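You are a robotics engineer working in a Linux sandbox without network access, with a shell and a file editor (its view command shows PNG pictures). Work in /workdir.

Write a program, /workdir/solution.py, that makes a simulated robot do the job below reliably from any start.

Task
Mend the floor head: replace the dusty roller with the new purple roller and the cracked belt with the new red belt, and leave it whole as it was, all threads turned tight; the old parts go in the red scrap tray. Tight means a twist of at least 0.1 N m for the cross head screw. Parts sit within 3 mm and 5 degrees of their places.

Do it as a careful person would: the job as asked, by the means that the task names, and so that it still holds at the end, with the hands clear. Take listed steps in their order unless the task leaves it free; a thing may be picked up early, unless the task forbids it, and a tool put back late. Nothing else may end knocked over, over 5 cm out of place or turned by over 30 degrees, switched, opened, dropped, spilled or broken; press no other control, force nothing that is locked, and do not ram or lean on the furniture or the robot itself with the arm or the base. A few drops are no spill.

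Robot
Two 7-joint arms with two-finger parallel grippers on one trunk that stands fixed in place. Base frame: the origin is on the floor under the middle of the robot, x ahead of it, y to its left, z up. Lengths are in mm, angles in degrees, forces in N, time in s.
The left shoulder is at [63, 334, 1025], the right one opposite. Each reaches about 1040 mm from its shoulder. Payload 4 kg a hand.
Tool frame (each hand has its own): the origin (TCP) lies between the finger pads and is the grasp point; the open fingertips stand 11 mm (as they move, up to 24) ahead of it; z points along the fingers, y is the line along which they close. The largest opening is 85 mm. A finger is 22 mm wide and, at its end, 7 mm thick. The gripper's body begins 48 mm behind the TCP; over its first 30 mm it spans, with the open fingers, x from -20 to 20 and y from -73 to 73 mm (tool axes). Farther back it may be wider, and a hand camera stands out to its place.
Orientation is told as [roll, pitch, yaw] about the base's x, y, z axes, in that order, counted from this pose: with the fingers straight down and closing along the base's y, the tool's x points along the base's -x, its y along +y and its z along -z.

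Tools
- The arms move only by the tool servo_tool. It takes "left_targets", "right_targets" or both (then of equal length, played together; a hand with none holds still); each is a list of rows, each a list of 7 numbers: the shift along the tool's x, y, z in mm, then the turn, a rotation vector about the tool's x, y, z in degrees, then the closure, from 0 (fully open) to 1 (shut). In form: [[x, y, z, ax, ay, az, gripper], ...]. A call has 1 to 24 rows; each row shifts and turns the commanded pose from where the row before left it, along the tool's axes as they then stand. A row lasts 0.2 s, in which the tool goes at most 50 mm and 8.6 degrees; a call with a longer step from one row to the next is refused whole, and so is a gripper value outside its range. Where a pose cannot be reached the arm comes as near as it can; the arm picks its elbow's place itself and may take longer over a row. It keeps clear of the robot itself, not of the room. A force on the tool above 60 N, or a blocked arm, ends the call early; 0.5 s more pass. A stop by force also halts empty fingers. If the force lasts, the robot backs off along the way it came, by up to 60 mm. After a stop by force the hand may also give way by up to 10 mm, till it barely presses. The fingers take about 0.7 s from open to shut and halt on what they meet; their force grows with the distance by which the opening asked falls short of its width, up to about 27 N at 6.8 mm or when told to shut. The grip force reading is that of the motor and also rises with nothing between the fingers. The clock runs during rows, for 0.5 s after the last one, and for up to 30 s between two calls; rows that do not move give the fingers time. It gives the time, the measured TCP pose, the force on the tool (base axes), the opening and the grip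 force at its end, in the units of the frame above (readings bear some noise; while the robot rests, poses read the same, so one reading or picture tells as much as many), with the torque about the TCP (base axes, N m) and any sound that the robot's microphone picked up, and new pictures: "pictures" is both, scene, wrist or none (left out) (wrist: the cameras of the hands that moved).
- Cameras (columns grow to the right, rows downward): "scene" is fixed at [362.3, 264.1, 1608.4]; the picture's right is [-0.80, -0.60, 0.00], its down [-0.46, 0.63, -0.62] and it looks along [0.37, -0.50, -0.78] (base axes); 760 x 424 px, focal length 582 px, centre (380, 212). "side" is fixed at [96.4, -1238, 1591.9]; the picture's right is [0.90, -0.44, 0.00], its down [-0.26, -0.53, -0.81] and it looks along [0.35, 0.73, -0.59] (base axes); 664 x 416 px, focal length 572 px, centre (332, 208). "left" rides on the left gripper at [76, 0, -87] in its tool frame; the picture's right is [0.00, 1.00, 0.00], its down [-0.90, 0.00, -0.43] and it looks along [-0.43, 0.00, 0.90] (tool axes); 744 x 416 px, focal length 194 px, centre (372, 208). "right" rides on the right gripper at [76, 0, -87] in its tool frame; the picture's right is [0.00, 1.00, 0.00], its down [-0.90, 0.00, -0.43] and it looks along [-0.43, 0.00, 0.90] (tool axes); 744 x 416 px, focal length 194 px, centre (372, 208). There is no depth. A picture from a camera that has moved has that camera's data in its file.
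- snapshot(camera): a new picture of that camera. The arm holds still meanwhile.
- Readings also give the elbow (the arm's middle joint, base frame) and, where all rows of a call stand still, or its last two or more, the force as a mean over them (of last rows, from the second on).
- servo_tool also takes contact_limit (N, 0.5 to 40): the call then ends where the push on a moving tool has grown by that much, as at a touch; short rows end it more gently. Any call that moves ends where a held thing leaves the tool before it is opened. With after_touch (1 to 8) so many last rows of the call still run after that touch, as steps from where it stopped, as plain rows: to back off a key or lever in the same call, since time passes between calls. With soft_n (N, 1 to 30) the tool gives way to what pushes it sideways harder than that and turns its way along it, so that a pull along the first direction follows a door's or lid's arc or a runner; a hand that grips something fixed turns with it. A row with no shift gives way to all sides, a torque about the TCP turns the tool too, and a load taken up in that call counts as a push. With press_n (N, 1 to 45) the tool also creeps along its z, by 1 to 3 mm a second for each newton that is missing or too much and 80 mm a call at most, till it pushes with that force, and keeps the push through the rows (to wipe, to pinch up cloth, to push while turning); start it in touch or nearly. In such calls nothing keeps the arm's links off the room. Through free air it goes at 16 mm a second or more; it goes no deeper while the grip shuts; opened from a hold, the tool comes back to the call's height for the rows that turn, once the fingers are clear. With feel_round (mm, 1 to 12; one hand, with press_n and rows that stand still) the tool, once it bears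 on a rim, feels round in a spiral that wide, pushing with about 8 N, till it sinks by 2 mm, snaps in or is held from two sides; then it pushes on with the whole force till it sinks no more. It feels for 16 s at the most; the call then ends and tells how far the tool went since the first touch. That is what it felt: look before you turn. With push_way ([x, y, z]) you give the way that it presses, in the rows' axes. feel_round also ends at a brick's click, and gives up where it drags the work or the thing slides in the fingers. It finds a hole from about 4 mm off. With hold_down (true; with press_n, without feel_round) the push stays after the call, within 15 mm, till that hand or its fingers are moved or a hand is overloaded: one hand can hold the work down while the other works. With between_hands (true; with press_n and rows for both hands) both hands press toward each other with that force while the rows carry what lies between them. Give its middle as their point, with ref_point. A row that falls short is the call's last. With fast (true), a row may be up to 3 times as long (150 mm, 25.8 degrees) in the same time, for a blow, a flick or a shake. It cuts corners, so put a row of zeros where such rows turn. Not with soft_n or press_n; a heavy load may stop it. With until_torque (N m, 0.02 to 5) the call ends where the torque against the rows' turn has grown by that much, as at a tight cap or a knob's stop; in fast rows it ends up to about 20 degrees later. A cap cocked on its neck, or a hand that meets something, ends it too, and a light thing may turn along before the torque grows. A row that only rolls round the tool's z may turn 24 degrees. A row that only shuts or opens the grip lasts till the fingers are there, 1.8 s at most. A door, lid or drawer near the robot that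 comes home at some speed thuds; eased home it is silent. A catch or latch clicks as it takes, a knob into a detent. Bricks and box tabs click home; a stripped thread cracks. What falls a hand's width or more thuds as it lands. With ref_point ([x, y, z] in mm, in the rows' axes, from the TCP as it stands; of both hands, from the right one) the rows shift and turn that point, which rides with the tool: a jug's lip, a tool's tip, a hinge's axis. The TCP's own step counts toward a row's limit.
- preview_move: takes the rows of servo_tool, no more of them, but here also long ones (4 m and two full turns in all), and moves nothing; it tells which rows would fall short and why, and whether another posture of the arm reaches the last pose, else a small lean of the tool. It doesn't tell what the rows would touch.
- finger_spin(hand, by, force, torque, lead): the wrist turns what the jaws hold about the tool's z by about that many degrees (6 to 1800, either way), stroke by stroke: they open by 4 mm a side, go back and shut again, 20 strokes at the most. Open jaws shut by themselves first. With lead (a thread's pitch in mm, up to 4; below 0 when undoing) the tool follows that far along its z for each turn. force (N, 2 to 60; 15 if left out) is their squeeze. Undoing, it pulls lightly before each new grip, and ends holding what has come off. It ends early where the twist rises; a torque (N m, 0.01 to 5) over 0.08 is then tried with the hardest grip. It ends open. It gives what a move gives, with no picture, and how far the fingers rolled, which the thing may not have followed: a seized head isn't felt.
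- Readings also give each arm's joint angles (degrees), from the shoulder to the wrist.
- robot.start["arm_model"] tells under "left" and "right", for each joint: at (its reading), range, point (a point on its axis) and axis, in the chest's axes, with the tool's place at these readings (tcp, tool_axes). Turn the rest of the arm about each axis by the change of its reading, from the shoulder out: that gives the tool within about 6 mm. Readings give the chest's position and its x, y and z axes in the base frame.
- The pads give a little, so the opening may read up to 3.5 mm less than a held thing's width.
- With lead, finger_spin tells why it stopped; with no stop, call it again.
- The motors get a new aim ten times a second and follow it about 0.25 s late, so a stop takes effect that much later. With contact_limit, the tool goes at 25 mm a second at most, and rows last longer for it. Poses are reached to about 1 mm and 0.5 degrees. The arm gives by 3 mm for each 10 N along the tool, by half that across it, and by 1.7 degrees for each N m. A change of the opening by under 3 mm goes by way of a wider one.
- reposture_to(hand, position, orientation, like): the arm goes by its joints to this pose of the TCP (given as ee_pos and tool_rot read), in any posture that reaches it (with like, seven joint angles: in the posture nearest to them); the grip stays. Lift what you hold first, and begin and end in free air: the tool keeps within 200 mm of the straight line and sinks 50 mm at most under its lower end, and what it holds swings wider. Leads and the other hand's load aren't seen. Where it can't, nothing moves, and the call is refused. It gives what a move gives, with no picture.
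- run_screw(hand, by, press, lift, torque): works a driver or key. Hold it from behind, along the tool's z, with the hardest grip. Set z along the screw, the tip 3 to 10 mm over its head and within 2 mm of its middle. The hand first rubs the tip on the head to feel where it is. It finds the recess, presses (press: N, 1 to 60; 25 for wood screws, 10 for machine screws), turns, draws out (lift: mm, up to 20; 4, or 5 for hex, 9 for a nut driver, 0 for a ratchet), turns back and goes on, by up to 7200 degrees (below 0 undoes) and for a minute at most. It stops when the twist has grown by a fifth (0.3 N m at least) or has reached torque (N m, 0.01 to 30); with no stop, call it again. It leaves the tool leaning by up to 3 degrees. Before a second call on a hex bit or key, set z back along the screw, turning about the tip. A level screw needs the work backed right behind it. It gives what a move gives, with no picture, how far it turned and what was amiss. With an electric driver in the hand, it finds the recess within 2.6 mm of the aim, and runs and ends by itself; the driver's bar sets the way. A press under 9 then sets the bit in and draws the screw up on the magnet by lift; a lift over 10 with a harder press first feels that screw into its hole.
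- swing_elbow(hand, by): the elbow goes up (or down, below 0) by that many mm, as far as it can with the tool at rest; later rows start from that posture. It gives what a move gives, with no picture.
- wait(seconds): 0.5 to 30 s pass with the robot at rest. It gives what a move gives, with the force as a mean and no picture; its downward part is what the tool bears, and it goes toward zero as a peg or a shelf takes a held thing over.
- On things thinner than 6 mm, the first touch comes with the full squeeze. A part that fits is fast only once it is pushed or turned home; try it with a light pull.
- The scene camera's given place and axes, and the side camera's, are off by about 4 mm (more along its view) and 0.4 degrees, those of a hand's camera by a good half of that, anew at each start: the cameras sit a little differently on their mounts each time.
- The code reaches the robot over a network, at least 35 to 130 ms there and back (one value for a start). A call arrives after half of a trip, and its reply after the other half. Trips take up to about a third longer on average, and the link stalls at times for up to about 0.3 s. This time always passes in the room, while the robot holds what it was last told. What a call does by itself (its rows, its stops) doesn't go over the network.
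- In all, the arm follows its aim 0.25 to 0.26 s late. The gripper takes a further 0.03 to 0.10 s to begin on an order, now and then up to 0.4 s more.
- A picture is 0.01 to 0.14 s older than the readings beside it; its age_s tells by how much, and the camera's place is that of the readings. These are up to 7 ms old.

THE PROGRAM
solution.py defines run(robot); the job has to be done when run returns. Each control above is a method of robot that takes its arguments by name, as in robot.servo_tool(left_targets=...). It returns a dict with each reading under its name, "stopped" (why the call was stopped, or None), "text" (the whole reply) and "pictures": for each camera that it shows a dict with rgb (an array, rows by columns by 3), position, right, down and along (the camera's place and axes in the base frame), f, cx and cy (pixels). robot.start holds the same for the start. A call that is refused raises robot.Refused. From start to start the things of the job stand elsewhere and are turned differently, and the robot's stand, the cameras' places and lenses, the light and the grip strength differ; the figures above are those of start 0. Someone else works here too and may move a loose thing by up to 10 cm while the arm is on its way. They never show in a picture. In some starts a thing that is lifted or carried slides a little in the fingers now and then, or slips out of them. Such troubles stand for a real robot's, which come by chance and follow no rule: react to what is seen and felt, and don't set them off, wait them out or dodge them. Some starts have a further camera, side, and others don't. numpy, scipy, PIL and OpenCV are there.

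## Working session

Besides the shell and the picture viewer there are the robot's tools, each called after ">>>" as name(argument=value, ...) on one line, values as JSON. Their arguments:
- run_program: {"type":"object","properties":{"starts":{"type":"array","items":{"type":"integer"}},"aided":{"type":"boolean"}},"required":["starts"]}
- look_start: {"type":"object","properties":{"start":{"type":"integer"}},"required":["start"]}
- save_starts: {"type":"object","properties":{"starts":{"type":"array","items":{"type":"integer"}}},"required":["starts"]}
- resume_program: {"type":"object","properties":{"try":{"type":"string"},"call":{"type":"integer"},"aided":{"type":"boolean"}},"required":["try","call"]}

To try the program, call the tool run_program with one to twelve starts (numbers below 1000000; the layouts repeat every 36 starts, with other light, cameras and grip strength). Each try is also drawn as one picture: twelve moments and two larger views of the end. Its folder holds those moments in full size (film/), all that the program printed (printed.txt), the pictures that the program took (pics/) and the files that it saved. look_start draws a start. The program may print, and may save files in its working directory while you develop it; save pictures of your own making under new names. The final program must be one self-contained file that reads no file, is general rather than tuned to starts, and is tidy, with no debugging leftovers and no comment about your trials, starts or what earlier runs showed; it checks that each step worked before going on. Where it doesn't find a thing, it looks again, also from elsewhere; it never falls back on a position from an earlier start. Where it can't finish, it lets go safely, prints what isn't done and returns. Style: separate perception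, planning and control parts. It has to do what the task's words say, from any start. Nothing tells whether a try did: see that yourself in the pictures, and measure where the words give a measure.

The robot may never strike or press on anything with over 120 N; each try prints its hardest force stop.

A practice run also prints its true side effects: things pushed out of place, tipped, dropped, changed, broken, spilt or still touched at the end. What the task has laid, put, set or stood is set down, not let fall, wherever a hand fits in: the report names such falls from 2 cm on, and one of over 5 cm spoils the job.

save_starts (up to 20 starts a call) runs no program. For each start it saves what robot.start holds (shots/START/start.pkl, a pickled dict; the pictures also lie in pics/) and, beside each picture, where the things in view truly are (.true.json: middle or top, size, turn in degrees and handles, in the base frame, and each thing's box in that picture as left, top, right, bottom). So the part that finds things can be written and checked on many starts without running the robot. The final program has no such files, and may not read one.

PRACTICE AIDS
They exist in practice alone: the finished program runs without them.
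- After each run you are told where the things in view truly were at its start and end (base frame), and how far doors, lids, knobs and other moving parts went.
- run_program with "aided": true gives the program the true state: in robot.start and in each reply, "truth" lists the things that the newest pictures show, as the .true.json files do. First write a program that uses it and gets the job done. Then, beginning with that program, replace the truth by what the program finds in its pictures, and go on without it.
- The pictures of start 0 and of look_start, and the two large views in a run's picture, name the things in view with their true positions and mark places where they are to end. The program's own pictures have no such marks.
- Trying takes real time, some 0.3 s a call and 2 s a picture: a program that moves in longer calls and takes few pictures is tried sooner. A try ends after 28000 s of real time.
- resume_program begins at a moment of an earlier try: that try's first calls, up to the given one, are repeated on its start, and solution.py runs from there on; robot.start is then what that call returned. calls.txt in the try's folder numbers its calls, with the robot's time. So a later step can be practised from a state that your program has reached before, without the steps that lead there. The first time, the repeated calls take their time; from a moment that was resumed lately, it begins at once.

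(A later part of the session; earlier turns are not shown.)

```bash
cd /workdir && cat src/f_job.py
```

```text
# ======================================================================================
# Handling: looking, picking up and setting down
# ======================================================================================

REST = {"left": shift(450, 300, 1050) @ turn(z=90) @ DOWN, "right": shift(500, -480, 1050) @ turn(z=20) @ DOWN}
SURVEYS = [[shift(x, y, 1010) @ turn(y=-6) @ turn(z=yaw) @ DOWN for x, y, yaw in stops] for stops in (
    ((640, -500, 5), (640, -280, 10), (620, -70, 20)),
    ((560, -30, 30), (700, -200, 20), (700, -420, 10), (560, -620, 5)))]
# Yaw, lean about x, lean about y and distance of the views that tie each camera to its hand.
CALIBRATION = {
    "right": ((10, 0, 0, 165), (90, 0, -28, 185), (180, -25, 0, 180), (180, 30, 0, 180), (270, 0, 0, 175)),
    "left": ((0, -20, -30, 200), (90, -35, 0, 180), (180, 0, -25, 190), (240, -25, -25, 205))}
MEETING = shift(-90, 110, 110)
# How far a thing may have moved in the fingers, in its own axes.
PLAY = {DRIVER.name: (0.1, 0.5, 6, 0, 0, 0), PLATE.name: (1, 6, 3, 3, 0.3, 0.5), COVER.name: (6, 1, 3, 0.3, 4, 0.7),
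        ROLLER.name: (1, 8, 3, 4, 0, 0.7), BELT.name: (5, 1.5, 5, 0.7, 8, 1)}


class Handler:
    """The two hands at the bench."""

    def __init__(self, robot):
        self.link = Link(robot)
        self.left, self.right = Hand(self.link, "left"), Hand(self.link, "right")
        self.bench = None

    def look(self, hand, at=None):
        """Take a picture with a hand's camera; at is a held thing that is meant to show in it."""
        blockers = []
        for each in (self.left, self.right):
            boxes = hand_boxes(each.width)[:10 if each is hand else None]
            if each.load and each.load.kind is not at:
                boxes += moved(each.load.kind.solids, each.load.grip)
            blockers += [Box(solid.pose, solid.half + 1.5) for solid in moved(boxes, each.pose)]
        return View(self.link.ask("snapshot", camera=hand.side)["pictures"][hand.side], hand, blockers)

    def travel(self, hand, goal):
        gently = {"pace": 25, "swing": 6} if hand.load else {}
        hand.move(*self.bench.route(hand.side, hand.aim, goal, hand.body()), **gently)

    def withdraw(self, hand):
        self.travel(hand, REST[hand.side])

    def survey(self, stops):
        views = []
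        for stop in stops:
            self.right.move(shift(z=max(stop[2, 3] - self.right.aim[2, 3], 0)) @ self.right.aim, stop,
                            opening=None if self.right.load else FULL_OPENING)
            views.append(self.look(self.right))
        return views

    def look_at(self, pose):
        hand, views = self.right, []
        for aside in sorted((-55, 55), key=lambda aside: abs(pose[1, 3] + aside - hand.aim[1, 3])):
            self.travel(hand, self.bench.vantage(place(pose), aside, hand.body() + hand_boxes(FULL_OPENING)))
            hand.spread(FULL_OPENING)
            views.append(self.look(hand))
        return views

    def spot(self, kind, views):
        """Note where the views show a thing; tell whether they do."""
        found = locate(views, kind, self.bench.table, self.bench.solids(kind), self.bench.pose(kind))
        if found is not None:
            self.bench.note(kind, found)
        return found is not None

    def find(self, kind):
        """Look for a thing where it was last seen, then over the whole bench, then from elsewhere."""
        last = self.bench.pose(kind)
        if not (last is not None and self.spot(kind, self.look_at(last))
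                or any(self.spot(kind, self.survey(stops)) for stops in SURVEYS)):
            raise Setback(f"the {kind.name} is not to be seen")
        return self.bench.pose(kind)

    def take(self, kind, grasps):
        """Find a thing and shut the right hand on it."""
        hand, pose = self.right, self.find(kind)
        for grasp in self.bench.ranked(kind, pose, grasps(pose)):
            target = pose @ grasp.tool
            if hand.reaches(target @ shift(z=-75), target):
                break
        else:
            raise Setback(f"the {kind.name} is out of reach")
        hand.spread(grasp.opening)
        self.travel(hand, target @ shift(z=-75))
        hand.home_in(hand.aim)
        if fit([self.look(hand)], kind, pose, (1.5, 1.5, 1.5, 0, 0, 0), self.bench.solids(kind), reach=4).share < 0.35:
            raise Setback(f"the {kind.name} is no longer where it was")
        self.bench.tried_grasps.append(target)
        if hand.move(target, pace=5, touch=3):
            short = apart(hand.pose, target)[0]
            hand.move(hand.aim @ shift(z=-1), settle=0)
            if short > 10:
                raise Setback(f"something is in the way of the {kind.name}")
        hand.grip(kind, pose, grasp.width)
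        self.bench.forget(kind)

    def lift(self, hand, height):
        if hand.shove(z=height, pace=4, touch=12):
            raise Setback(f"the {hand.load.kind.name} is stuck")

    def gauge(self, watcher=None):
        """Measure how the right hand's load sits in its fingers."""
        hand, kind = self.right, self.right.load.kind
        view = self.look(watcher or hand, kind)
        found = fit([view], kind, hand.load_pose, PLAY[kind.name], reach=14)
        if found.share < 0.35:
            raise Setback(f"the {kind.name} does not sit right in the fingers")
        hand.load_pose = rolled([view], found.pose, flips=(0,)) if kind is ROLLER else found.pose
        return view

    def let_go(self, hand, gap=14, back=45):
        """Open the fingers and draw them back from their load."""
        self.bench.note(hand.load.kind, hand.load_pose)
        hand.release(hand.width + gap)
        hand.move(hand.aim @ shift(z=-back), pace=12)

    def set_down(self, pose, gap=14):
        """Lower the right hand's load till it stands on what is under it, and let go."""
        hand, target = self.right, self.right.holding_at(pose)
        self.travel(hand, shift(z=40) @ target)
        touched = hand.move(shift(z=-10) @ target, pace=3, touch=2)
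        if not touched or hand.pose[2, 3] > target[2, 3] + 15:
            hand.shove(z=30)
            raise Setback(f"there is no clear place under the {hand.load.kind.name}")
        self.let_go(hand, gap)

    def parking(self, kind, grip):
        for pose in itertools.islice(self.bench.parking(kind, grip, hand_boxes(50)), 0, 200, 5):
            if self.right.reaches(shift(z=80) @ pose @ inv(grip), pose @ inv(grip)):
                return pose
        raise Setback(f"there is no room for the {kind.name}")

    def recover(self):
        """After a setback: note what was lost and free empty hands."""
        self.link.act("wait", seconds=1)
        for hand in (self.left, self.right):
            if hand.lost_load:
                self.bench.note(hand.load.kind, hand.load_pose)
                hand.load = None
            if not hand.load and apart(hand.aim, REST[hand.side])[0] > 20:
                hand.release(hand.width + 8)
                hand.move(hand.aim @ shift(z=-50), pace=5, touch=15)
        if not self.left.load and self.bench:
            self.withdraw(self.left)


# ======================================================================================
# The job
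# ======================================================================================

class Job(Handler):
    """The steps of the repair. Each one can be begun anew after a setback."""

    def __init__(self, robot):
        super().__init__(robot)
        self.driver_home = None
        self.driving_in = False
        self.tight = [True] * len(SCREW_HEADS)

    def calibrate(self, hand, head, views=()):
        """Look at the head from several sides and fit it together with the camera's mount."""
        views, focus = list(views), apply(head, (-5, 68, 4))
        for yaw, lean_x, lean_y, reach in CALIBRATION[hand.side]:
            tool = (shift(*focus) @ turn(lean_x, lean_y) @ turn(z=yaw) @ DOWN
                    @ shift(*-CAMERA_ON_HAND) @ shift(z=-reach))
            if not overreach(hand.side, tool):
                self.travel(hand, tool)
                views.append(self.look(hand))
        found = fit(views, HEAD, head, (20, 20, 20, 0, 0, 5), calibrate=True)
        if found.share < 0.6:
            raise Setback("the pictures of the floor head do not agree")
        return found.pose

    def size_up(self):
        """Find the head and the things about it, and tie both cameras to it."""
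        self.left.move(shift(z=max(1050 - self.left.aim[2, 3], 0)) @ self.left.aim, REST["left"])
        views = []
        for stops in SURVEYS:
            views += self.survey(stops)
            found = search(views, HEAD, range(610, 860, 25))
            if convincing(found):
                break
        else:
            raise Setback("the floor head is not to be seen")
        self.bench = Bench(found.pose)
        self.spot(DRIVER, views)
        self.bench = Bench(self.calibrate(self.right, found.pose, views))
        self.bench.map_table(views)
        for kind in (DRIVER, TRAY, ROLLER, BELT):
            self.spot(kind, views)
        self.withdraw(self.right)
        fix = shift(*(place(self.bench.head) - place(self.calibrate(self.left, self.bench.head))))
        self.left.base_fix, self.left.aim = fix @ self.left.base_fix, fix @ self.left.aim
        self.withdraw(self.left)

    # ---- screws

    def take_driver(self):
        if not self.right.load:
            self.take(DRIVER, driver_grasps)
            if self.driver_home is None:
                self.driver_home = self.right.load_pose
                self.bench.fixtures += moved([DRIVER_STAND], self.driver_home)
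            self.lift(self.right, 90)

    def driver_at(self, point):
        """The tool pose that holds the driver upright with its tip at a point of the head's frame."""
        return self.right.holding_at(self.bench.head @ shift(*(point - DRIVER_TIP)))

    def gauge_driver(self):
        """The body tells how deep the driver sits in the fingers, the bit how it leans."""
        self.travel(self.right, self.driver_at(apply(COVER_SEAT, (-62, -2.5, 20))))
        pose = aimed_by_bit(self.gauge(), self.right.load_pose)
        if pose is None:
            raise Setback("the screwdriver's bit is not to be seen")
        self.right.load_pose = pose

    def push_way_bar(self):
        """The left fingertips push the bar's green end in while the right hand holds the driver out to them."""
        driver = self.bench.head @ shift(-65, 118, 216) @ turn(z=80)
        self.travel(self.right, self.right.holding_at(driver))
        self.gauge()
        bar = shift(*apply(self.right.load_pose, DRIVER_BAR)) @ attitude(driver)
        far, near, home = (bar @ shift(x=gap) @ turn(y=75) @ DOWN @ shift(z=-FINGERTIP) for gap in (130, 40, 5))
        self.left.move(far, near, opening=0)
        self.left.move(home, pace=2, touch=4, settle=0)
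        self.driving_in = "click" in self.link.reply["text"]
        self.left.move(far, REST["left"])
        if not self.driving_in:
            raise Setback("the driver's way bar did not click over")

    def run_screw(self, point, inward):
        """Set the bit on a screw and press, which runs the driver; tell whether the screw went all the way."""
        hand = self.right

        def pressed(rows):
            hand.press(10, rows)
            return apply(inv(self.bench.head) @ hand.load_pose, DRIVER_TIP)[2] - point[2]

        self.travel(hand, self.driver_at(point + (0, 0, 10 if inward else 5)))
        hand.home_in(hand.aim)
        hand.shove(z=-14, pace=2, touch=2, settle=0)
        if inward:
            heights = [pressed(6), pressed(10)]
            way = [float(part) for part in hand.aim[:3, :3].T @ (0, 0, -1)]
            base = hand.aim
            done = hand.play([shift(*place(base)) @ turn(z=-0.02 * (i + 1)) @ attitude(base) for i in range(24)], press_n=10, push_way=way, until_torque=0.15)
        else:
            heights = [pressed(6), pressed(20)]
            while heights[-1] - heights[-2] > 0.4:
                heights.append(pressed(4))
            done = heights[-1] - heights[0] > 2 or heights[-1] > 0.8
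        note("heights", np.array(heights), done)
        hand.shove(z=24, pace=6)
        return done

    def turn_screws(self, inward):
        self.take_driver()
        if inward and not self.driving_in:
            self.push_way_bar()
        for number, point in enumerate(SCREW_HEADS):
            for offset in ((0, 0, 0), (1.5, 0, 0), (-1.5, 0, 0), (0, 1.2, 0), (0, -1.2, 0)):
                if self.tight[number] != inward:
                    self.gauge_driver()
                    if self.run_screw(point + offset, inward):
                        self.tight[number] = inward
            if self.tight[number] != inward:
                raise Setback("a screw does not turn")

    def return_driver(self):
        hand = self.right
        for x, y in ((0, 0), (2, 0), (-2, 0), (0, 2), (0, -2), (4, 0), (-4, 0)):
            self.gauge_driver()
            target = hand.holding_at(self.driver_home @ shift(x, y))
            self.travel(hand, shift(z=85) @ target)
            hand.home_in(shift(z=72) @ target)
            hand.shove(z=-74, pace=4, touch=4, settle=0)
            if hand.pose[2, 3] < target[2, 3] + 4:
                return self.let_go(hand, gap=30, back=70)
            hand.move(shift(z=85) @ target, pace=8)
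        raise Setback("the screwdriver does not go into its stand")

    # ---- taking apart

    def take_off(self, kind, seat, grasps):
        """Lift a part off the head and leave it on the table."""
        if not self.right.load:
            if self.bench.pose(kind) is None:
                self.bench.note(kind, self.bench.head @ seat)
            self.take(kind, grasps)
            self.lift(self.right, 55 if kind is COVER else 30)
        self.gauge()
        self.set_down(self.parking(kind, self.right.load.grip))

    def scrap(self, spot, gap):
        """Lay the right hand's load in the tray."""
        tray = self.find(TRAY)
        self.set_down(tray @ turn(z=0 if tray[0, 0] > 0 else 180) @ spot, gap)

    def scrap_belt(self):
        """Hook a fingertip into the narrow gap behind the old belt, pinch the belt and pull it off its pulleys."""
        hand, head = self.right, self.bench.head

        def fingertip_at(y, z, lean=0):
            return head @ shift(1, y, z) @ turn(x=-lean) @ shift(0, 8, FINGERTIP) @ turn(z=180) @ DOWN

        if not hand.load:
            self.travel(hand, fingertip_at(112, 35, 25))
            hand.spread(16)
            hand.home_in(fingertip_at(112, 12, 25))
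            hand.move(fingertip_at(112, -12, 25), pace=3, touch=4)
            hand.move(fingertip_at(116, -12, 25), fingertip_at(116, -12), pace=2, swing=3, touch=15)
            hand.move(fingertip_at(116, -33), pace=3, touch=15)
            hand.move(fingertip_at(114, -33), opening=0)
            hand.grip(OLD_BELT, head @ shift(y=3) @ BELT_SEAT, 9)
            hand.move(fingertip_at(128, -33), pace=2, touch=15)
            self.lift(hand, 50)
        self.scrap(shift(0, 30, 4) @ BELT.rests[1], 7)

    def scrap_roller(self):
        """No fingers fit beside the old roller: the left hand raises it by its pulley and the right takes over."""
        left, right, head = self.left, self.right, self.bench.head
        if not right.load:
            middle = head @ shift(-38, 13, 6) @ turn(x=14) @ turn(z=90) @ DOWN @ shift(z=-16)
            pulley = head @ shift(-38, 117, -20) @ turn(x=-35) @ turn(z=90) @ DOWN @ shift(z=-16)
            self.travel(right, shift(y=-40) @ middle @ shift(z=-80))
            right.spread(50)
            left.spread(42)
            self.travel(left, pulley @ shift(z=-60))
            left.move(pulley, pace=4, touch=5)
            left.grip(OLD_ROLLER, head @ ROLLER_SEAT, 31)
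            left.shove(0, -4, 52, pace=3, touch=25)
            right.move(middle @ shift(z=-60))
            right.move(middle, pace=4, touch=5)
            right.grip(OLD_ROLLER, head @ shift(-38, 13, 6) @ turn(x=14) @ shift(y=-11), ROLLER_WIDTH)
            left.release(45)
            left.move(left.aim @ shift(z=-70), pace=15)
            self.withdraw(left)
            self.lift(right, 50)
        self.scrap(shift(-13, -18, 22.5) @ turn(z=-90), 7)

    # ---- putting together

    def seated(self, kind, seat):
        """Tell whether a part is seen to sit in its place."""
        off = inv(self.bench.head @ seat) @ self.find(kind)
        note("seated", kind.name, place(off), rotvec(off))
        return norm(place(off)) < 2.3

    def fit_roller(self):
        hand, seat = self.right, self.bench.head @ ROLLER_SEAT
        if not hand.load:
            self.take(ROLLER, roller_grasps)
            self.lift(hand, 40)
        self.travel(hand, hand.holding_at(shift(z=55) @ seat))
        self.gauge()
        level, roll = unrolled(hand.load_pose)
        hand.load_pose = level @ turn(y=roll)
        hand.home_in(hand.holding_at(shift(z=36) @ seat), pace=8)
        hand.shove(z=-20, pace=1.5, touch=1.5, settle=0)
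        hand.press(4, 12, soft_n=1)
        if hand.load_pose[2, 3] > seat[2, 3] + 23:
            hand.shove(z=25, pace=5)
            raise Setback("the new roller's ends missed their slots")
        self.let_go(hand, gap=3.3)
        if not self.seated(ROLLER, ROLLER_SEAT):
            raise Setback("the new roller is not down in its slots")

    def pass_belt(self, giver, taker, tools):
        """The taker shuts on the belt's faces in one of some tool poses, told in the belt's frame."""
        belt = giver.load_pose
        for tool in self.bench.meetings([belt @ tool for tool in tools], moved(hand_boxes(giver.width + 12), giver.pose)):
            if taker.reaches(tool @ shift(z=-90), tool):
                break
        else:
            raise Setback("the hands cannot meet to pass the new belt")
        taker.spread(28)
        self.travel(taker, tool @ shift(z=-90))
        taker.home_in(tool @ shift(z=-40))
        if taker.move(tool, pace=5, touch=3):
            raise Setback("the fingers ran into the new belt")
        taker.grip(BELT, belt, 9)
        giver.release(giver.width + 12)
        giver.move(giver.aim @ shift(z=-30), giver.aim @ shift(z=-130), pace=20)

    def hand_belt_over(self):
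        """The left hand takes the belt by the end that sticks out of the right hand."""
        grip = self.right.load.grip
        end = 1 if apply(inv(grip), (0, 0, 20))[0] < -5 else -1
        yaw = 270 if end * grip[0, 0] > 0 else 90
        self.travel(self.right, self.bench.head @ MEETING @ turn(x=45) @ turn(z=yaw) @ DOWN)
        self.pass_belt(self.right, self.left, belt_end_holds(end))

    def take_belt_back(self):
        """The right hand takes the belt by its middle, as it must to push it onto the pulleys."""
        left = self.left
        if left.load.grip[2, 2] < 0:
            left.load_pose = left.load_pose @ turn(x=180)
        yaw = 90 if left.load.grip[2, 0] < 0 else -90
        self.travel(left, left.holding_at(self.bench.head @ MEETING @ shift(y=30) @ turn(x=55) @ turn(z=yaw)))
        self.pass_belt(left, self.right, [shift(8, 0, -9.5) @ turn(z=180) @ DOWN @ shift(z=-FINGERTIP)])
        self.withdraw(left)

    def fit_belt(self):
        hand, seat = self.right, self.bench.head @ BELT_SEAT
        if not hand.load and not self.left.load:
            self.take(BELT, belt_grasps)
            self.lift(hand, 40)
            if hand.load.grip[2, 2] > 0:
                hand.load_pose = hand.load_pose @ turn(x=180)
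        if hand.load and (hand.load.grip[2, 2] > -0.92 or not hand.reaches(hand.holding_at(seat @ shift(0, 16, 45)))):
            self.hand_belt_over()
        if self.left.load:
            self.take_belt_back()
        self.travel(hand, hand.holding_at(seat @ shift(0, 16, 45)))
        self.left.spread(FULL_OPENING)
        self.travel(self.left, seat @ shift(50, 85, 70) @ turn(x=-55) @ DOWN)
        self.gauge(self.left)
        hand.move(hand.holding_at(seat @ shift(0, 16, 45)))
        hand.move(hand.holding_at(seat @ shift(0, 16, 0)), pace=4, touch=4)
        for x, z in ((0, 0), (0, 1), (0, -1), (1, 0), (-1, 0), (1, 1), (-1, -1), (1, -1), (-1, 1), (0, 2), (0, -2)):
            self.gauge(self.left)
            hand.home_in(hand.holding_at(seat @ shift(x, 14, z)))
            hand.shove(*seat[:3, 1] * -14.5, pace=1.5, touch=3)
            off = place(inv(seat) @ hand.load_pose)
            note("belt", off)
            if off[1] < 2:
                break
            hand.shove(*seat[:3, 1] * (14 - off[1]), pace=3)
        else:
            raise Setback("the new belt does not go onto its pulleys")
        self.bench.note(BELT, hand.load_pose)
        hand.load = None
        hand.shove(*seat[:3, 1] * 2, opening=13.5, settle=4)
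        hand.shove(z=50, pace=4)
        self.withdraw(self.left)
        if not self.seated(BELT, BELT_SEAT):
            raise Setback("the new belt is not home on its pulleys")

    def put_on(self, kind, seat, grasps):
        """Bring a parked part back and let it find its place under a light, yielding push."""
        hand, target = self.right, self.bench.head @ seat
        if not hand.load:
            self.take(kind, grasps)
            self.lift(hand, 30)
        aside, height = (3.5, 60) if kind is COVER else (0, 35)
        self.travel(hand, hand.holding_at(target @ shift(0, aside, height)))
        self.gauge()
        hand.home_in(hand.holding_at(target @ shift(0, aside, height - 10)))
        hand.shove(z=28 - height, pace=3, touch=3)
        hand.home_in(hand.holding_at(target @ shift(z=15)), pace=2)
        hand.shove(z=-17, pace=2, touch=3, settle=0)
        hand.press(8, 10, soft_n=1)
        note("put", place(inv(target) @ hand.load_pose))
        if hand.load_pose[2, 3] > target[2, 3] + 1.6:
            hand.shove(z=height, pace=4)
            raise Setback(f"the {kind.name} did not go down into its place")
        self.let_go(hand)
        if not self.seated(kind, seat):
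            raise Setback(f"the {kind.name} is not in its place")

    def steps(self):
        return [
            ("find the floor head", self.size_up),
            ("undo the screws", lambda: self.turn_screws(inward=False)),
            ("put the screwdriver aside", self.return_driver),
            ("take off the sole plate", lambda: self.take_off(PLATE, PLATE_SEAT, plate_grasps)),
            ("take off the belt cover", lambda: self.take_off(COVER, COVER_SEAT, cover_grasps)),
            ("scrap the cracked belt", self.scrap_belt),
            ("scrap the dusty roller", self.scrap_roller),
            ("fit the new roller", self.fit_roller),
            ("fit the new belt", self.fit_belt),
            ("put the belt cover back", lambda: self.put_on(COVER, COVER_SEAT, cover_grasps)),
            ("put the sole plate back", lambda: self.put_on(PLATE, PLATE_SEAT, plate_grasps)),
            ("tighten the screws", lambda: self.turn_screws(inward=True)),
            ("put the screwdriver back", self.return_driver),
            ("take the hands clear", lambda: self.withdraw(self.right))]
```

```bash
cd /workdir && cat src/x_dev.py mk.py ed.py dv.py scr.py t10.py; ls runs | tail -20; tail -60 solution.py
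```

```text
# ---------------- dev only
import pickle as _pk, time as _tm, traceback as _tb, base64 as _b64
np.set_printoptions(precision=1, suppress=True, linewidth=200)
_D=dict(n=0,views=[],truth=None,job=None)
def note(*a):
    with open('log.txt','a') as f: print(*a,file=f)
_ask=Link.ask
def _ask2(self,control,**k):
    try: r=_ask(self,control,**k)
    except Setback as e: note('REFUSED',control,e); raise
    _D['n']+=1
    if control=='snapshot':
        _D['truth']=r.get('truth'); _D['pic']=r['pictures'][k['camera']]
    elif control=='preview_move':
        if 'every row is in reach' not in r['text']: note(_D['n'],'preview',r['text'][:160].replace('\n',' '))
    else:
        s='left' if 'left_targets' in k else 'right'
        ex=[l for l in r['text'].split('\n') if not l.startswith(('left_','right_','chest','t:','right joints allow','stops so','left joints allow'))]
        ex=' / '.join(ex).replace("the force on the tool changed by as much as was asked; the commanded pose now lies on the row's line, as far along as the tool got",'touch')[:200]
        f=lambda v:','.join('%g'%x for x in v)
        note(_D['n'],s[0],len(k.get(s+'_targets',[])),''.join(o[0] for o in k if 'targets' not in o),f(r[s+'_ee_pos']),' ',f(r[s+'_tool_rot']),'F',f(r[s+'_contact_force']),'M',f(r[s+'_moment']),'w',r[s+'_gripper_width'],ex)
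    return r
Link.ask=_ask2
_look=Handler.look
def _look2(self,hand,at=None):
    v=_look(self,hand,at); p=dict(_D['pic']); i=len(_D['views']); _D['views'].append(0)
    cv2.imwrite('v%03d.png'%i,p.pop('rgb')[...,::-1])
    with open('views.pkl','ab') as f: _pk.dump(dict(pic=p,side=hand.side,mount=hand.mount_fix,base=hand.base_fix,blockers=[tuple(b) for b in v.blockers],truth=_D['truth'],right=self.right.pose,left=self.left.pose,grip=self.right.load.grip if self.right.load else None,head=self.bench.head if self.bench else None),f)
    note(_D['n'],'VIEW',i,hand.side); return v
Handler.look=_look2
_NAMES={'sole plate':'grey sole plate','belt cover':'yellow belt cover','new roller':'purple roller','new belt':'red belt','screwdriver':'electric cross screwdriver','scrap tray':'scrap','dusty roller':'dusty roller','cracked belt':'cracked'}
def _tru(kind):
    return ' ; '.join(' '.join(str(t[k]).replace('.0,',',').replace('.0]',']') for k in ('centre','yaw','tilt','pivot','axis') if t.get(k) is not None) for t in _D['truth'] or [] if t['name'].startswith(_NAMES[kind.name]))
_REF={'sole plate':(-30.5,8,6),'belt cover':(0,-2.5,-13),'new roller':(0,13,0),'dusty roller':(0,13,0),'screwdriver':(0,0,-136)}
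def _ps(kind,P): return '%s %s'%(apply(P,_REF.get(kind.name,(0,0,0))),rotvec(P))
_spot=Handler.spot
def _spot2(self,kind,views):
    r=_spot(self,kind,views); note('SPOT',kind.name,_ps(kind,self.bench.pose(kind)) if r else None,'| T',_tru(kind)); return r
Handler.spot=_spot2
_fit=fit
def fit(*a,**k):
    r=_fit(*a,**k); _D['fit']=r; return r
_gauge=Handler.gauge
def _gauge2(self,*a,**k):
    g=self.right.load.grip; K=self.right.load.kind
    try: return _gauge(self,*a,**k)
    finally:
        if self.right.load:
            d=inv(g)@self.right.load.grip; note('GAUGE',K.name,_ps(K,self.right.load_pose),'d',place(d),rotvec(d),'%.2f %d'%_D['fit'][1:],'| T',_tru(K))
Handler.gauge=_gauge2
_gd=Job.gauge_driver
def _gd2(self):
    _gd(self); P=self.right.load_pose; note('TIP',apply(inv(self.bench.head)@P,DRIVER_TIP)+[685,-268,780],rotvec(P),'| T',_tru(DRIVER).split(';')[-1])
Job.gauge_driver=_gd2
_KINDS={k.name:k for k in list(globals().values()) if isinstance(k,Kind)}
def _state(job):
    S={k:v for k,v in vars(job).items() if k not in('link','left','right','bench')}
    H={h.side:dict(vars(h),link=None,load=h.load and (h.load.kind.name,*h.load[1:])) for h in (job.left,job.right)}
    B=job.bench and dict(vars(job.bench),things={n:p for n,(k,p) in job.bench.things.items()},fixtures=[tuple(b) for b in job.bench.fixtures])
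    return dict(S=S,H=H,B=B,n=_D['n'])
def _restore(job,st):
    vars(job).update(st['S']); _D['n']=st['n']
    for h in (job.left,job.right):
        d=st['H'][h.side]; vars(h).update(d,link=job.link,load=d['load'] and Load(_KINDS[d['load'][0]],*d['load'][1:]))
    B=st['B']; job.bench=Bench(B['head']); vars(job.bench).update(B,things={n:(_KINDS[n],p) for n,p in B['things'].items()},fixtures=[Box(*b) for b in B['fixtures']])
def run(robot):
    job=Job(robot); t0=_tm.time(); out=[]
    if _STATE: _restore(job,_pk.loads(_b64.b64decode(_STATE)))
    for i,(name,step) in list(enumerate(job.steps()))[_FIRST:_LAST]:
        _pk.dump(_state(job),open('state%d.pkl'%i,'wb')); note('STEP',i,name,'call',_D['n'],'t',job.link.reply['t'],'real %.0f'%(_tm.time()-t0))
        for k in range(_TRIES):
            try:
                if k: job.recover()
                step(); break
            except Setback as e: note('SETBACK',e); out.append('%d:%s'%(i,str(e)[:60]))
            except Exception: note('CRASH',_tb.format_exc()); print(out,_tb.format_exc()[-500:]); return
        else: print('FAILED',name,out); return
    _pk.dump(_state(job),open('state%d.pkl'%(i+1),'wb')); note('END real %.0f'%(_tm.time()-t0)); print('ok',out)
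import sys,base64,pickle,glob
from dv import src
# mk.py last tries [rundir first]
last=int(sys.argv[1]); tries=int(sys.argv[2]); st=None; first=0
if len(sys.argv)>3:
    first=int(sys.argv[4]); d=glob.glob(f'runs/{sys.argv[3]}*')[0]; b=open(f'{d}/state{first}.pkl','rb').read(); st=base64.b64encode(b).decode(); print('resume',d[5:],'call',pickle.loads(b)['n'])
open('solution.py','w').write(src(*'abcdefx')+f'\n_STATE={st!r}\n_FIRST={first};_LAST={last};_TRIES={tries}\n')
compile(open('solution.py').read(),'s','exec')
import glob
def rep(l,*pairs):
    p=glob.glob('/workdir/src/%s_*.py'%l)[0]; s=open(p).read()
    for a,b in zip(pairs[::2],pairs[1::2]):
        assert s.count(a)==1,(s.count(a),a); s=s.replace(a,b)
    open(p,'w').write(s)
def fn(l,name,text):
    import re
    p=glob.glob('/workdir/src/%s_*.py'%l)[0]; s=open(p).read()
    m=re.search(r'^( *)def %s\('%name,s,re.M); n=len(m.group(1))
    e=re.compile(r'\n+(?= {0,%d}[^\s])|\n+\Z'%n).search(s,m.end())
    t=text.strip('\n'); s=s[:m.start()]+t+s[e.start():] if t else s[:m.start()]+s[e.end():]
    open(p,'w').write(s)
import pickle, numpy as np, cv2
from PIL import Image
def loadv(s,run='031'): return pickle.load(open(f'/workdir/runs/{run}_start{s}/views.pkl','rb'))
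def save(ims,cols,sc=1,name='m'):
    ims=[cv2.resize(i,None,fx=sc,fy=sc,interpolation=cv2.INTER_CUBIC if sc>1 else cv2.INTER_AREA) if sc!=1 else i for i in ims]
    w=max(i.shape[1] for i in ims);h=max(i.shape[0] for i in ims)
    W=Image.new('RGB',(w*cols,h*((len(ims)+cols-1)//cols)))
    for i,im in enumerate(ims): W.paste(Image.fromarray(im),(w*(i%cols),h*(i//cols)))
    W.save('/workdir/pics/'+name+'.png')
import glob
def src(*letters):
    return ''.join(open(glob.glob('/workdir/src/%s_*.py'%l)[0]).read() for l in letters)
class FH:
    def __init__(s): s.mount_fix=np.eye(4); s.base_fix=np.eye(4)
def mkviews(G,s,run='031'):
    V=loadv(s,run); H={'left':FH(),'right':FH()}; out={}
    for k,v in V.items():
        bl=[G['Box'](b.pose,b.half+2) for side,(T,w) in v['hands'].items() for b in G['moved'](G['hand_boxes'](w)[:(10 if side==v['side'] else None)],T)]
        out[k]=G['View'](v['pic'],H[v['side']],bl); out[k].raw=v['pic']['rgb']; out[k].truth=v['truth']; out[k].tool=v['hands'][v['side']][0]
    return out
def tru(V,n):
    for v in V.values():
        for t in v.truth:
            if t['name']==n: return t
def overlay(G,v,shape,pose,blockers=(),sc=3,pad=25,crop=True):
    im=cv2.resize(v.raw,None,fx=sc,fy=sc,interpolation=cv2.INTER_CUBIC); allp=[]
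    for p in shape:
        P,N=G['outline'](v,p.parts,pose,blockers)
        if not len(P): continue
        uv=v.project(G['apply'](pose,P)); e=G['edge_offsets'](v,p.colour,uv,N,3); allp.append(uv)
        for q,ee in zip(uv,e): cv2.circle(im,tuple(np.int32(np.round(((q+.5)*sc-.5)))),1 if sc>=3 else 0,(0,255,0) if abs(ee)<.6 else (0,255,255) if abs(ee)<1.2 else (255,255,255) if ee==ee else (0,0,255),-1)
    if not crop or not allp: return im if not crop else im[:10,:10]
    a=np.concatenate(allp); lo=np.maximum(a.min(0)-pad,0).astype(int)*sc; hi=(a.max(0)+pad).astype(int)*sc
    return im[lo[1]:hi[1],lo[0]:hi[0]]
np.set_printoptions(precision=2,suppress=True,linewidth=170)
def calib(G,s):
    V=mkviews(G,s); t=tru(V,'grey sole plate')['centre']; H={}
    for pre in ('','l_'): H[pre]=G['fit']([v for k,v in V.items() if k[:-1] in (pre+'s',pre+'c')],G['HEAD'],G['shift'](t[0],t[1]-5,780),[20,20,20,0,0,5],calibrate=True).pose
    return V,H
import json
def oldview(G,run,name,hand,w):
    d=json.load(open(f'/workdir/runs/{run}_start26/{name}.json')); d['rgb']=np.array(Image.open(f'/workdir/runs/{run}_start26/{name}.png').convert('RGB'))
    t=G['turn']; T=G['shift'](*d['tcp'])@t(z=d['rot'][2])@t(y=d['rot'][1])@t(x=d['rot'][0])@G['DOWN']
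    v=G['View'](d,hand,[G['Box'](b.pose,b.half+2) for b in G['moved'](G['hand_boxes'](w)[:10],T)]); v.raw=d['rgb']; v.truth=d['truth']; v.tool=T; return v
def runviews(G,run):
    d=glob.glob(f'/workdir/runs/{run}*')[0] if not glob.glob(f'/workdir/runs/{run}') else f'/workdir/runs/{run}'; f=open(d+'/views.pkl','rb'); out=[]
    while True:
        try: r=pickle.load(f)
        except EOFError: return out
        h=FH(); h.mount_fix=r['mount']; h.base_fix=r['base']; p=dict(r['pic'],rgb=cv2.imread(d+'/v%03d.png'%len(out))[...,::-1].copy())
        v=G['View'](p,h,[G['Box'](*b) for b in r['blockers']]); v.raw=p['rgb']; v.truth=r['truth']; v.r=r; v.tool=r['right']; out.append(v)
def wire(G,v,boxes,sc=2):
    im=cv2.resize(v.raw,None,fx=sc,fy=sc,interpolation=cv2.INTER_CUBIC)
    for b in boxes:
        uv=np.int32((v.project(G['corners'](b))+.5)*sc)
        for i in range(8):
            for k in (1,2,4):
                if not i&k: cv2.line(im,tuple(map(int,uv[i])),tuple(map(int,uv[i|k])),(0,255,0),1)
    return im
# tip's true miss at each touch-down, from the last truth and the tool's motion since
from dv import *
import re,sys
exec(src(*'ab'))
for run in sys.argv[1:]:
  print(run); T=None; out=[]; S=np.array([(693,-354),(741,-340),(741,-205),(693,-188)])
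  for l in open(f'runs/{run}/log.txt'):
    m=re.match(r'\d+ r \d+ (\w*) (\S+)   (\S+) F (\S+)',l)
    if m:
        r=eval(m[3]); prev=T; T=shift(*eval(m[2]))@turn(z=r[2])@turn(y=r[1])@turn(x=r[0])@DOWN
        if out and m[1] in('c','pp','ppu'):
            for X in ([prev,T] if m[1]=='c' else [T]):
                p=apply(X,tip); d=min((p[:2]-s for s in [*S,*(S-[0,50])]),key=norm); out.append('%.1f,%.1f,%.1f'%(*d,p[2]-788))
    if l.startswith('TIP'):
        q=re.findall(r'\[[^]]*\]',l.split('|')[1])
        if len(q)>1: tip=apply(inv(T),eval(q[1])); out=['']
    if l.startswith('heights'): print(' '.join(out),l.split()[-1]); out=[]
from dv import *
import sys
exec(src(*'abc')); G=globals()
for run in sys.argv[1:]:
  V=runviews(G,run); H=V[-1].r['head']; off=place(H)-[685,-268 if H[1,3]>-290 else -318,780]; print(off)
  for v in [v for v in V if v.r['grip'] is not None]:
    t=tru({0:v},'electric cross screwdriver shaft'); P=v.tool@v.r['grip']
    if not t or norm(apply(P,DRIVER_TIP)-t['pivot'])>15: continue
    F=fit([v],DRIVER,P,(.1,.5,6,0,0,0),reach=14); P=aimed_by_bit(v,F.pose)
    print(P is not None and apply(P,DRIVER_TIP)-off-t['pivot'],'%.2f %d'%F[1:])
025_start26
026_start26
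027_start26
028_start26
029_start26
030_start26
031_start13
031_start2
031_start20
031_start26
031_start27
031_start9
032_start26
033_start12
033_start13
033_start9
034_start10
034_start12
034_start13
034_start9
def _spot2(self,kind,views):
    r=_spot(self,kind,views); note('SPOT',kind.name,_ps(kind,self.bench.pose(kind)) if r else None,'| T',_tru(kind)); return r
Handler.spot=_spot2
_fit=fit
def fit(*a,**k):
    r=_fit(*a,**k); _D['fit']=r; return r
_gauge=Handler.gauge
def _gauge2(self,*a,**k):
    g=self.right.load.grip; K=self.right.load.kind
    try: return _gauge(self,*a,**k)
    finally:
        if self.right.load:
            d=inv(g)@self.right.load.grip; note('GAUGE',K.name,_ps(K,self.right.load_pose),'d',place(d),rotvec(d),'%.2f %d'%_D['fit'][1:],'| T',_tru(K))
Handler.gauge=_gauge2
_gd=Job.gauge_driver
def _gd2(self):
    _gd(self); P=self.right.load_pose; note('TIP',apply(inv(self.bench.head)@P,DRIVER_TIP)+[685,-268,780],rotvec(P),'| T',_tru(DRIVER).split(';')[-1])
Job.gauge_driver=_gd2
_KINDS={k.name:k for k in list(globals().values()) if isinstance(k,Kind)}
def _state(job):
    S={k:v for k,v in vars(job).items() if k not in('link','left','right','bench')}
    H={h.side:dict(vars(h),link=None,load=h.load and (h.load.kind.name,*h.load[1:])) for h in (job.left,job.right)}
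    B=job.bench and dict(vars(job.bench),things={n:p for n,(k,p) in job.bench.things.items()},fixtures=[tuple(b) for b in job.bench.fixtures])
    return dict(S=S,H=H,B=B,n=_D['n'])
def _restore(job,st):
    vars(job).update(st['S']); _D['n']=st['n']
    for h in (job.left,job.right):
        d=st['H'][h.side]; vars(h).update(d,link=job.link,load=d['load'] and Load(_KINDS[d['load'][0]],*d['load'][1:]))
    B=st['B']; job.bench=Bench(B['head']); vars(job.bench).update(B,things={n:(_KINDS[n],p) for n,p in B['things'].items()},fixtures=[Box(*b) for b in B['fixtures']])
def run(robot):
    job=Job(robot); t0=_tm.time(); out=[]
    if _STATE: _restore(job,_pk.loads(_b64.b64decode(_STATE)))
    for i,(name,step) in list(enumerate(job.steps()))[_FIRST:_LAST]:
        _pk.dump(_state(job),open('state%d.pkl'%i,'wb')); note('STEP',i,name,'call',_D['n'],'t',job.link.reply['t'],'real %.0f'%(_tm.time()-t0))
        for k in range(_TRIES):
            try:
                if k: job.recover()
                step(); break
            except Setback as e: note('SETBACK',e); out.append('%d:%s'%(i,str(e)[:60]))
            except Exception: note('CRASH',_tb.format_exc()); print(out,_tb.format_exc()[-100:]); return
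        else: print('FAILED',name,out); return
    _pk.dump(_state(job),open('state%d.pkl'%(i+1),'wb')); note('END real %.0f'%(_tm.time()-t0)); print('ok',out)

_STATE=None
_FIRST=0;_LAST=14;_TRIES=2
def _t(self):
    if not self.right.load and not self.left.load: self.take(BELT, belt_grasps); self.lift(self.right,40); self.look(self.right); note(_tru(BELT))
    if self.right.load: self.hand_belt_over(); self.look(self.left); note(_tru(BELT), _ps(BELT,self.left.load_pose))
    self.take_belt_back()
    hand=self.right; seat=self.bench.head@BELT_SEAT
    self.travel(hand, hand.holding_at(seat @ shift(0, 16, 75))); self.left.spread(85)
    self.travel(self.left, seat @ shift(50, 85, 100) @ turn(x=-55) @ DOWN); self.gauge(self.left)
_st=Job.steps
def _steps(self):
    S=_st(self)
    def second():
        if abs(self.bench.pose(BELT)[2,3]-741)>4: _t(self); raise RuntimeError('done')
        S[1][1]()
    return S[:1]+[('b',second)]+S[2:]
Job.steps=_steps
```

View /workdir/start0/pics/000_scene.png

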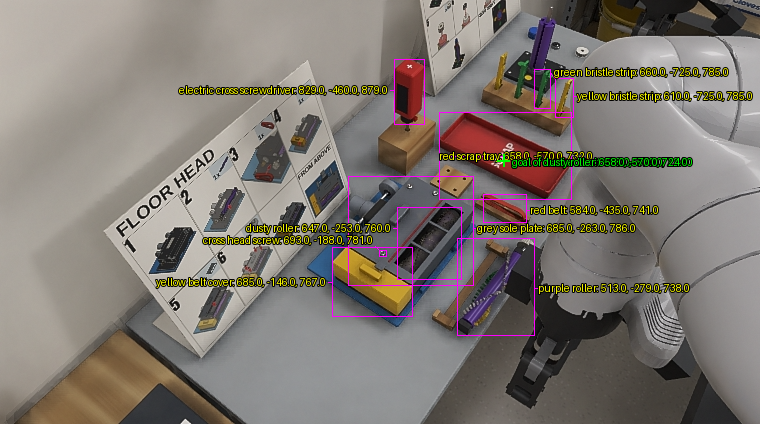

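```bash
cd /workdir && nproc && free -g && sed -n 28,110p runs/034_start10/log.txt | cut -c1-200
```

```text
2
               total        used        free      shared  buff/cache   available
Mem:               3           0           3           0           0           3
Swap:              0           0           0
22 l 18  681.7,-84.9,817.3   -0.1,35.1,90.2 F -0.2,-0.4,0.3 M 0.03,-0.01,0.02 w 85.2 
23 VIEW 9 left
24 l 19  567.7,-201.1,845.7   0.2,25.2,-179.7 F -0.3,-0.4,-0.3 M 0.01,-0.04,-0.02 w 85.2 
25 VIEW 10 left
26 l 13  591.7,-214.9,891.6   34.4,-8.5,-122.5 F -0.4,-0.1,-0.2 M -0.03,0.03,-0.02 w 85.2 
27 VIEW 11 left
28 l 24  450.5,301.2,1047.8   0,0,90.1 F 0.5,0.2,-0.3 M 0,0,0 w 85.2 
29 l 2  450.5,300.9,1047.5   0.1,0,90.1 F 0,-0.7,0.2 M 0.01,-0.02,0 w 85.2 
STEP 1 b call 29 t 67.3 real 119
30 r 10  787.8,-488.9,931.2   -4.4,-12.2,20.5 F 0.7,0.3,-0.7 M -0.04,0,-0.01 w 85.3 
31 VIEW 12 right
32 r 12  788.2,-379.8,981   -4.4,-12.1,20.5 F 0,0.1,0.1 M 0,-0.01,0.03 w 85.3 
33 VIEW 13 right
SPOT screwdriver [ 828.6 -461.1  726.5] [ 0.  0. -0.] | T [829, -460, 879] -90.0 0 ; [828, -460, 775] [828, -460, 726] [0.01, 0, 1]
35 r 1  788.1,-380,981.3   -4.5,-12.2,20.5 F 0.1,0.3,0.2 M -0.01,0.01,0.02 w 70.4 
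36 r 19  761.7,-460.4,907.9   -0.2,-54.9,0 F -0.7,0.1,-0.4 M 0,0.01,0.01 w 70.4 
37 r 2  762.7,-461.2,910.2   -0.2,-54.9,0 F 0.7,0.8,0 M -0.03,-0.01,0.02 w 70.4 
38 r 2  762.6,-461.5,909   0.6,-55.1,-0.2 F 0.5,-0.3,-0.3 M 0,0.03,0.01 w 70.4 
39 VIEW 14 right
40 r 17 c 822.3,-460.6,865.9   0.6,-55.1,-0.2 F 0.4,-0.4,0 M 0,-0.02,-0.01 w 70.4 
41 r 2  822.2,-460.5,866   0.7,-55.1,-0.1 F 0.1,0.4,-0.2 M 0,-0.04,0.04 w 41.9 
42 r 24 c 824.3,-461.8,955.4   0.7,-55.1,-0.2 F -1,0.6,-3.7 M 0.06,-0.01,-0.05 w 41.9 
43 r 1 c 824.5,-462,955.7   0.7,-55.1,-0.2 F 0.7,-0.7,-3 M 0,-0.01,0.03 w 41.9 
44 r 18  615.5,-147.2,942   1.1,-55.3,0 F -0.6,0.1,-3.9 M 0.04,0.02,0.03 w 41.9 
45 VIEW 15 right
GAUGE screwdriver [ 622.4 -147.4  801.8] [ 0.2 -0.2  0.4] d [-0.  -0.3 -0.8] [-0.  0.  0.] 0.83 60 | T [622, -147, 955] -89.0 1 ; [621, -146, 851] [621, -146, 802] [0.01, -0.01, 1]
TIP [ 619.  -145.6  801.2] [0.7 1.1 0.4] | T  [621, -146, 851] [621, -146, 802] [0.01, -0.01, 1]
46 r 11  686.1,-356.9,934   0.5,-56.7,0.3 F -0.8,-0.1,-3.8 M 0.01,0.04,-0.03 w 41.9 
47 r 2  687.1,-353.6,934.5   -0.3,-56.4,1 F -0.1,-0.5,-3 M -0.02,0.04,-0.03 w 41.9 
48 r 2  687.1,-353.5,933.8   -0.3,-56.4,0.5 F 0.3,-0.5,-3.1 M 0,0.01,0 w 41.9 
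49 r 7 c 686.4,-352.9,927.3   -0.4,-56.3,0.6 F -1.1,0.2,-3.5 M -0.06,0.06,-0.04 w 41.9 stopped in row 4 (right hand): touch
50 r 6 pp 686.1,-353.5,926   -0.3,-56.2,0.3 F -4,0,7.9 M -0.01,0.42,-0.05 w 41.9 
51 r 20 pp 686.4,-353.7,929.2   -0.1,-56.3,0.3 F -2.7,-0.3,6.4 M 0.02,0.32,-0.03 w 41.9 
52 r 4 pp 686.4,-353.7,929.2   -0.1,-56.3,0.3 F -3.1,0.5,7 M -0.04,0.32,-0.01 w 41.9 
heights [-2.7  0.5  0.5] True
53 r 6  686.3,-353.2,948.5   -0.3,-56.4,0.5 F 0.1,0.7,-3.4 M -0.02,0.03,0.01 w 41.9 
54 r 11  616.1,-145.1,940.4   -0.4,-56.4,0.9 F 0.2,0,-3.7 M 0.02,0.01,-0.01 w 41.9 
55 VIEW 16 right
GAUGE screwdriver [ 622.6 -146.2  800.4] [-0.1  0.   0.1] d [-0.   0.1  0.1] [-0. -0.  0.] 0.90 75 | T [623, -145, 954] -90.0 0 ; [623, -146, 850] [623, -146, 801] [0, 0.01, 1]
TIP [ 621.7 -145.8  799.8] [-0.3  0.3  0.1] | T  [623, -146, 850] [623, -146, 801] [0, 0.01, 1]
56 r 12  733.7,-339.6,931.9   0.1,-56.7,0.4 F -0.2,-0.2,-2.9 M 0,0.01,0.01 w 41.9 
57 r 2  735.5,-339,934.5   0.1,-56.7,0.4 F -0.3,-0.3,-4.1 M 0.01,0.03,-0.01 w 41.9 
58 r 2  734.6,-341.1,933   0.1,-56.7,0.4 F 0.2,-0.6,-3.6 M 0.02,0.02,-0.01 w 41.9 
59 r 7 c 735.4,-340.2,926.8   0.1,-56.7,0.4 F 0.3,0.7,-2.4 M 0,0,-0.01 w 41.9 stopped in row 6 (right hand): touch
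60 r 6 pp 736.2,-340.4,924.8   0.2,-57.3,0.4 F 0.8,0.3,5.8 M 0.04,-0.13,-0.03 w 41.9 
61 r 20 pp 735.9,-340.6,929.1   0.1,-57.3,0.4 F 1.2,0,6.5 M 0,-0.12,0.02 w 41.9 
62 r 4 pp 736.1,-340.9,929.1   0.3,-57.3,0.2 F -0.5,1,6.8 M 0.07,-0.05,-0.01 w 41.9 
heights [-3.7  0.6  0.6] True
63 r 6  735.7,-341.7,945.7   -0.2,-56.6,0.7 F -0.6,0.2,-4.8 M 0.01,0.02,-0.01 w 41.9 
64 r 12  613.2,-145.8,939.8   -0.2,-56.6,0.7 F -1,-0.1,-3.9 M 0.04,0.03,0 w 41.9 
65 VIEW 17 right
GAUGE screwdriver [ 619.6 -147.   800.6] [-0.1  0.1  0.1] d [-0.  -0.1  0.8] [-0. -0.  0.] 0.81 56 | T [621, -145, 953] -90.0 2 ; [618, -146, 849] [616, -146, 800] [0.03, 0, 1]
TIP [ 616.4 -145.7  800. ] [0.1 1.3 0.1] | T  [618, -146, 849] [616, -146, 800] [0.03, 0, 1]
66 r 8  735.1,-203,931.3   -0.4,-57.7,0.8 F -0.5,-0.5,-3.9 M 0,0.04,0.01 w 41.9 
67 r 2  734.3,-205.2,934   -0.8,-58,1.1 F -0.5,0,-3.2 M 0.02,0,0.01 w 41.9 
68 r 2  734.4,-205.2,931.9   -0.8,-58,1.1 F 0.4,0,-2.9 M 0.04,0.01,-0.01 w 41.9 
69 r 7 c 734.1,-204.1,925.5   -0.7,-58,1 F -0.5,-0.5,-2.2 M 0.05,0.02,0.01 w 41.9 stopped in row 6 (right hand): touch
70 r 6 pp 734.2,-205.1,926.9   0,-58.1,0.4 F -2.9,0.2,8.5 M -0.02,0.34,-0.03 w 41.9 
71 r 20 pp 734.5,-205.1,928.7   0,-58.3,0.4 F -0.9,0.1,6.6 M 0.01,0.13,-0.01 w 41.9 
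72 r 4 pp 734.3,-205.1,928.7   -0.1,-58.4,0.5 F -1.2,-0.3,8.2 M -0.02,0.08,-0.01 w 41.9 
heights [-0.7  1.1  1.1] True
73 r 6  735.4,-204.7,945.7   -0.4,-58.1,0.8 F -0.3,-0.7,-4.1 M 0.01,0.01,0 w 41.9 
74 r 8  617.1,-147.3,941   -0.3,-57.9,0.7 F -0.1,0.6,-3.1 M 0,-0.02,-0.02 w 41.9 
75 VIEW 18 right
GAUGE screwdriver [ 623.7 -147.9  802. ] [ 0.1 -0.  -0. ] d [-0.   0.1 -0. ] [-0. -0. -0.] 0.83 65 | T [624, -147, 955] -90.0 1 ; [623, -148, 851] [623, -148, 802] [0.01, 0, 1]
TIP [ 622.3 -147.1  801.3] [ 0.1  0.4 -0. ] | T  [623, -148, 851] [623, -148, 802] [0.01, 0, 1]
76 r 6  685.7,-188.8,933.7   -0.3,-57.9,0.8 F 0.8,0.2,-2.2 M 0.03,0.02,0.02 w 41.9 
77 r 2  686.1,-187.9,932.9   0.1,-58.5,0.4 F 0.4,-0.1,-3.1 M 0.01,0.03,-0.03 w 41.9 
78 r 2  687.6,-187.2,932.3   -0.6,-58.3,1 F -0.3,0.6,-3.3 M -0.02,0.02,0 w 41.9 
79 r 7 c 687.1,-187.3,925.4   -0.7,-58.1,1.1 F 0.5,-0.2,-3.8 M -0.02,0.01,-0.02 w 41.9 stopped in row 5 (right hand): touch
80 r 6 pp 686.8,-187.2,924.7   -0.8,-58.3,1.1 F -2.1,-0.6,8.3 M -0.07,0.31,-0.01 w 41.9 
81 r 20 pp 686.8,-187.1,928.7   -0.8,-58.4,1.1 F -3,-1.5,8.1 M -0.12,0.28,-0.02 w 41.9 
82 r 4 pp 687,-187,928.7   -0.9,-58.4,1.2 F -1.6,0,6.1 M -0.08,0.24,-0.04 w 41.9 
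heights [-2.9  1.1  1.1] True
83 r 6  687.3,-186.9,947   -1.1,-58.4,1.4 F -0.8,0.5,-3.2 M 0.03,0.05,0 w 41.9 
STEP 2 put the screwdriver aside call 83 t 169.9 real 363
84 r 6  617.1,-144.5,939.9   -0.1,-58.3,0.5 F -0.7,-1.1,-2.3 M 0.04,0.01,0.06 w 41.9 
85 VIEW 19 right
GAUGE screwdriver [ 623.6 -144.8  800.5] [ 0.2  0.  -0.1] d [-0.   0.  -0.4] [-0. -0.  0.] 0.84 68 | T [624, -144, 954] -90.0 0 ; [623, -145, 850] [623, -145, 801] [0.01, 0, 1]
TIP [ 623.2 -144.   799.9] [ 0.3  0.1 -0.1] | T  [623, -145, 850] [623, -145, 801] [0.01, 0, 1]
86 r 18  821.8,-461.4,950   -0.3,-58.3,0.7 F -0.2,0.9,-3.1 M 0.05,0.03,-0.02 w 41.9 
87 r 3  822.7,-460.7,936.5   -0.3,-58.3,0.7 F -0.3,-0.5,-3 M -0.02,-0.02,0 w 41.9 
88 r 2  821.4,-460.2,938.1   -0.3,-58.3,0.7 F 0.1,-0.2,-2.6 M 0,0.01,0.01 w 41.9 
```

```bash
cd /workdir && grep -l run_screw runs/*/calls.txt; grep -h run_screw runs/*/calls.txt | head -20; for f in $(grep -l run_screw runs/*/calls.txt); do d=$(dirname $f); echo == $d; grep -i -E "screw|recess|amiss|turned" $d/printed.txt | grep -v "centre" | cut -c1-300 | head -12; done
```

```text
runs/005_start26/calls.txt
17 45.5 s run_screw
== runs/005_start26
rs r t 45.5 [674.1, -356.2, 968.1] [1.8, -32.5, -0.8] F [-0.2, 0.7, -4.0] M [-0.03, 0.03, -0.01] w 46.7 18.4 | turned: 0.0 / stopped: the bit has left its recess
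   T ead screw [693, -188, 781] -90.0 0; ead screw [693, -354, 781] -90.0 0; ead screw [741, -205, 781] -90.0 0; ead screw [741, -340, 781] -90.0 0; rewdriver [680, -355, 935] -90.0 11; ver shaft [710, -350, 785] [-0.19, -0.03, 0.98] 500.0
```

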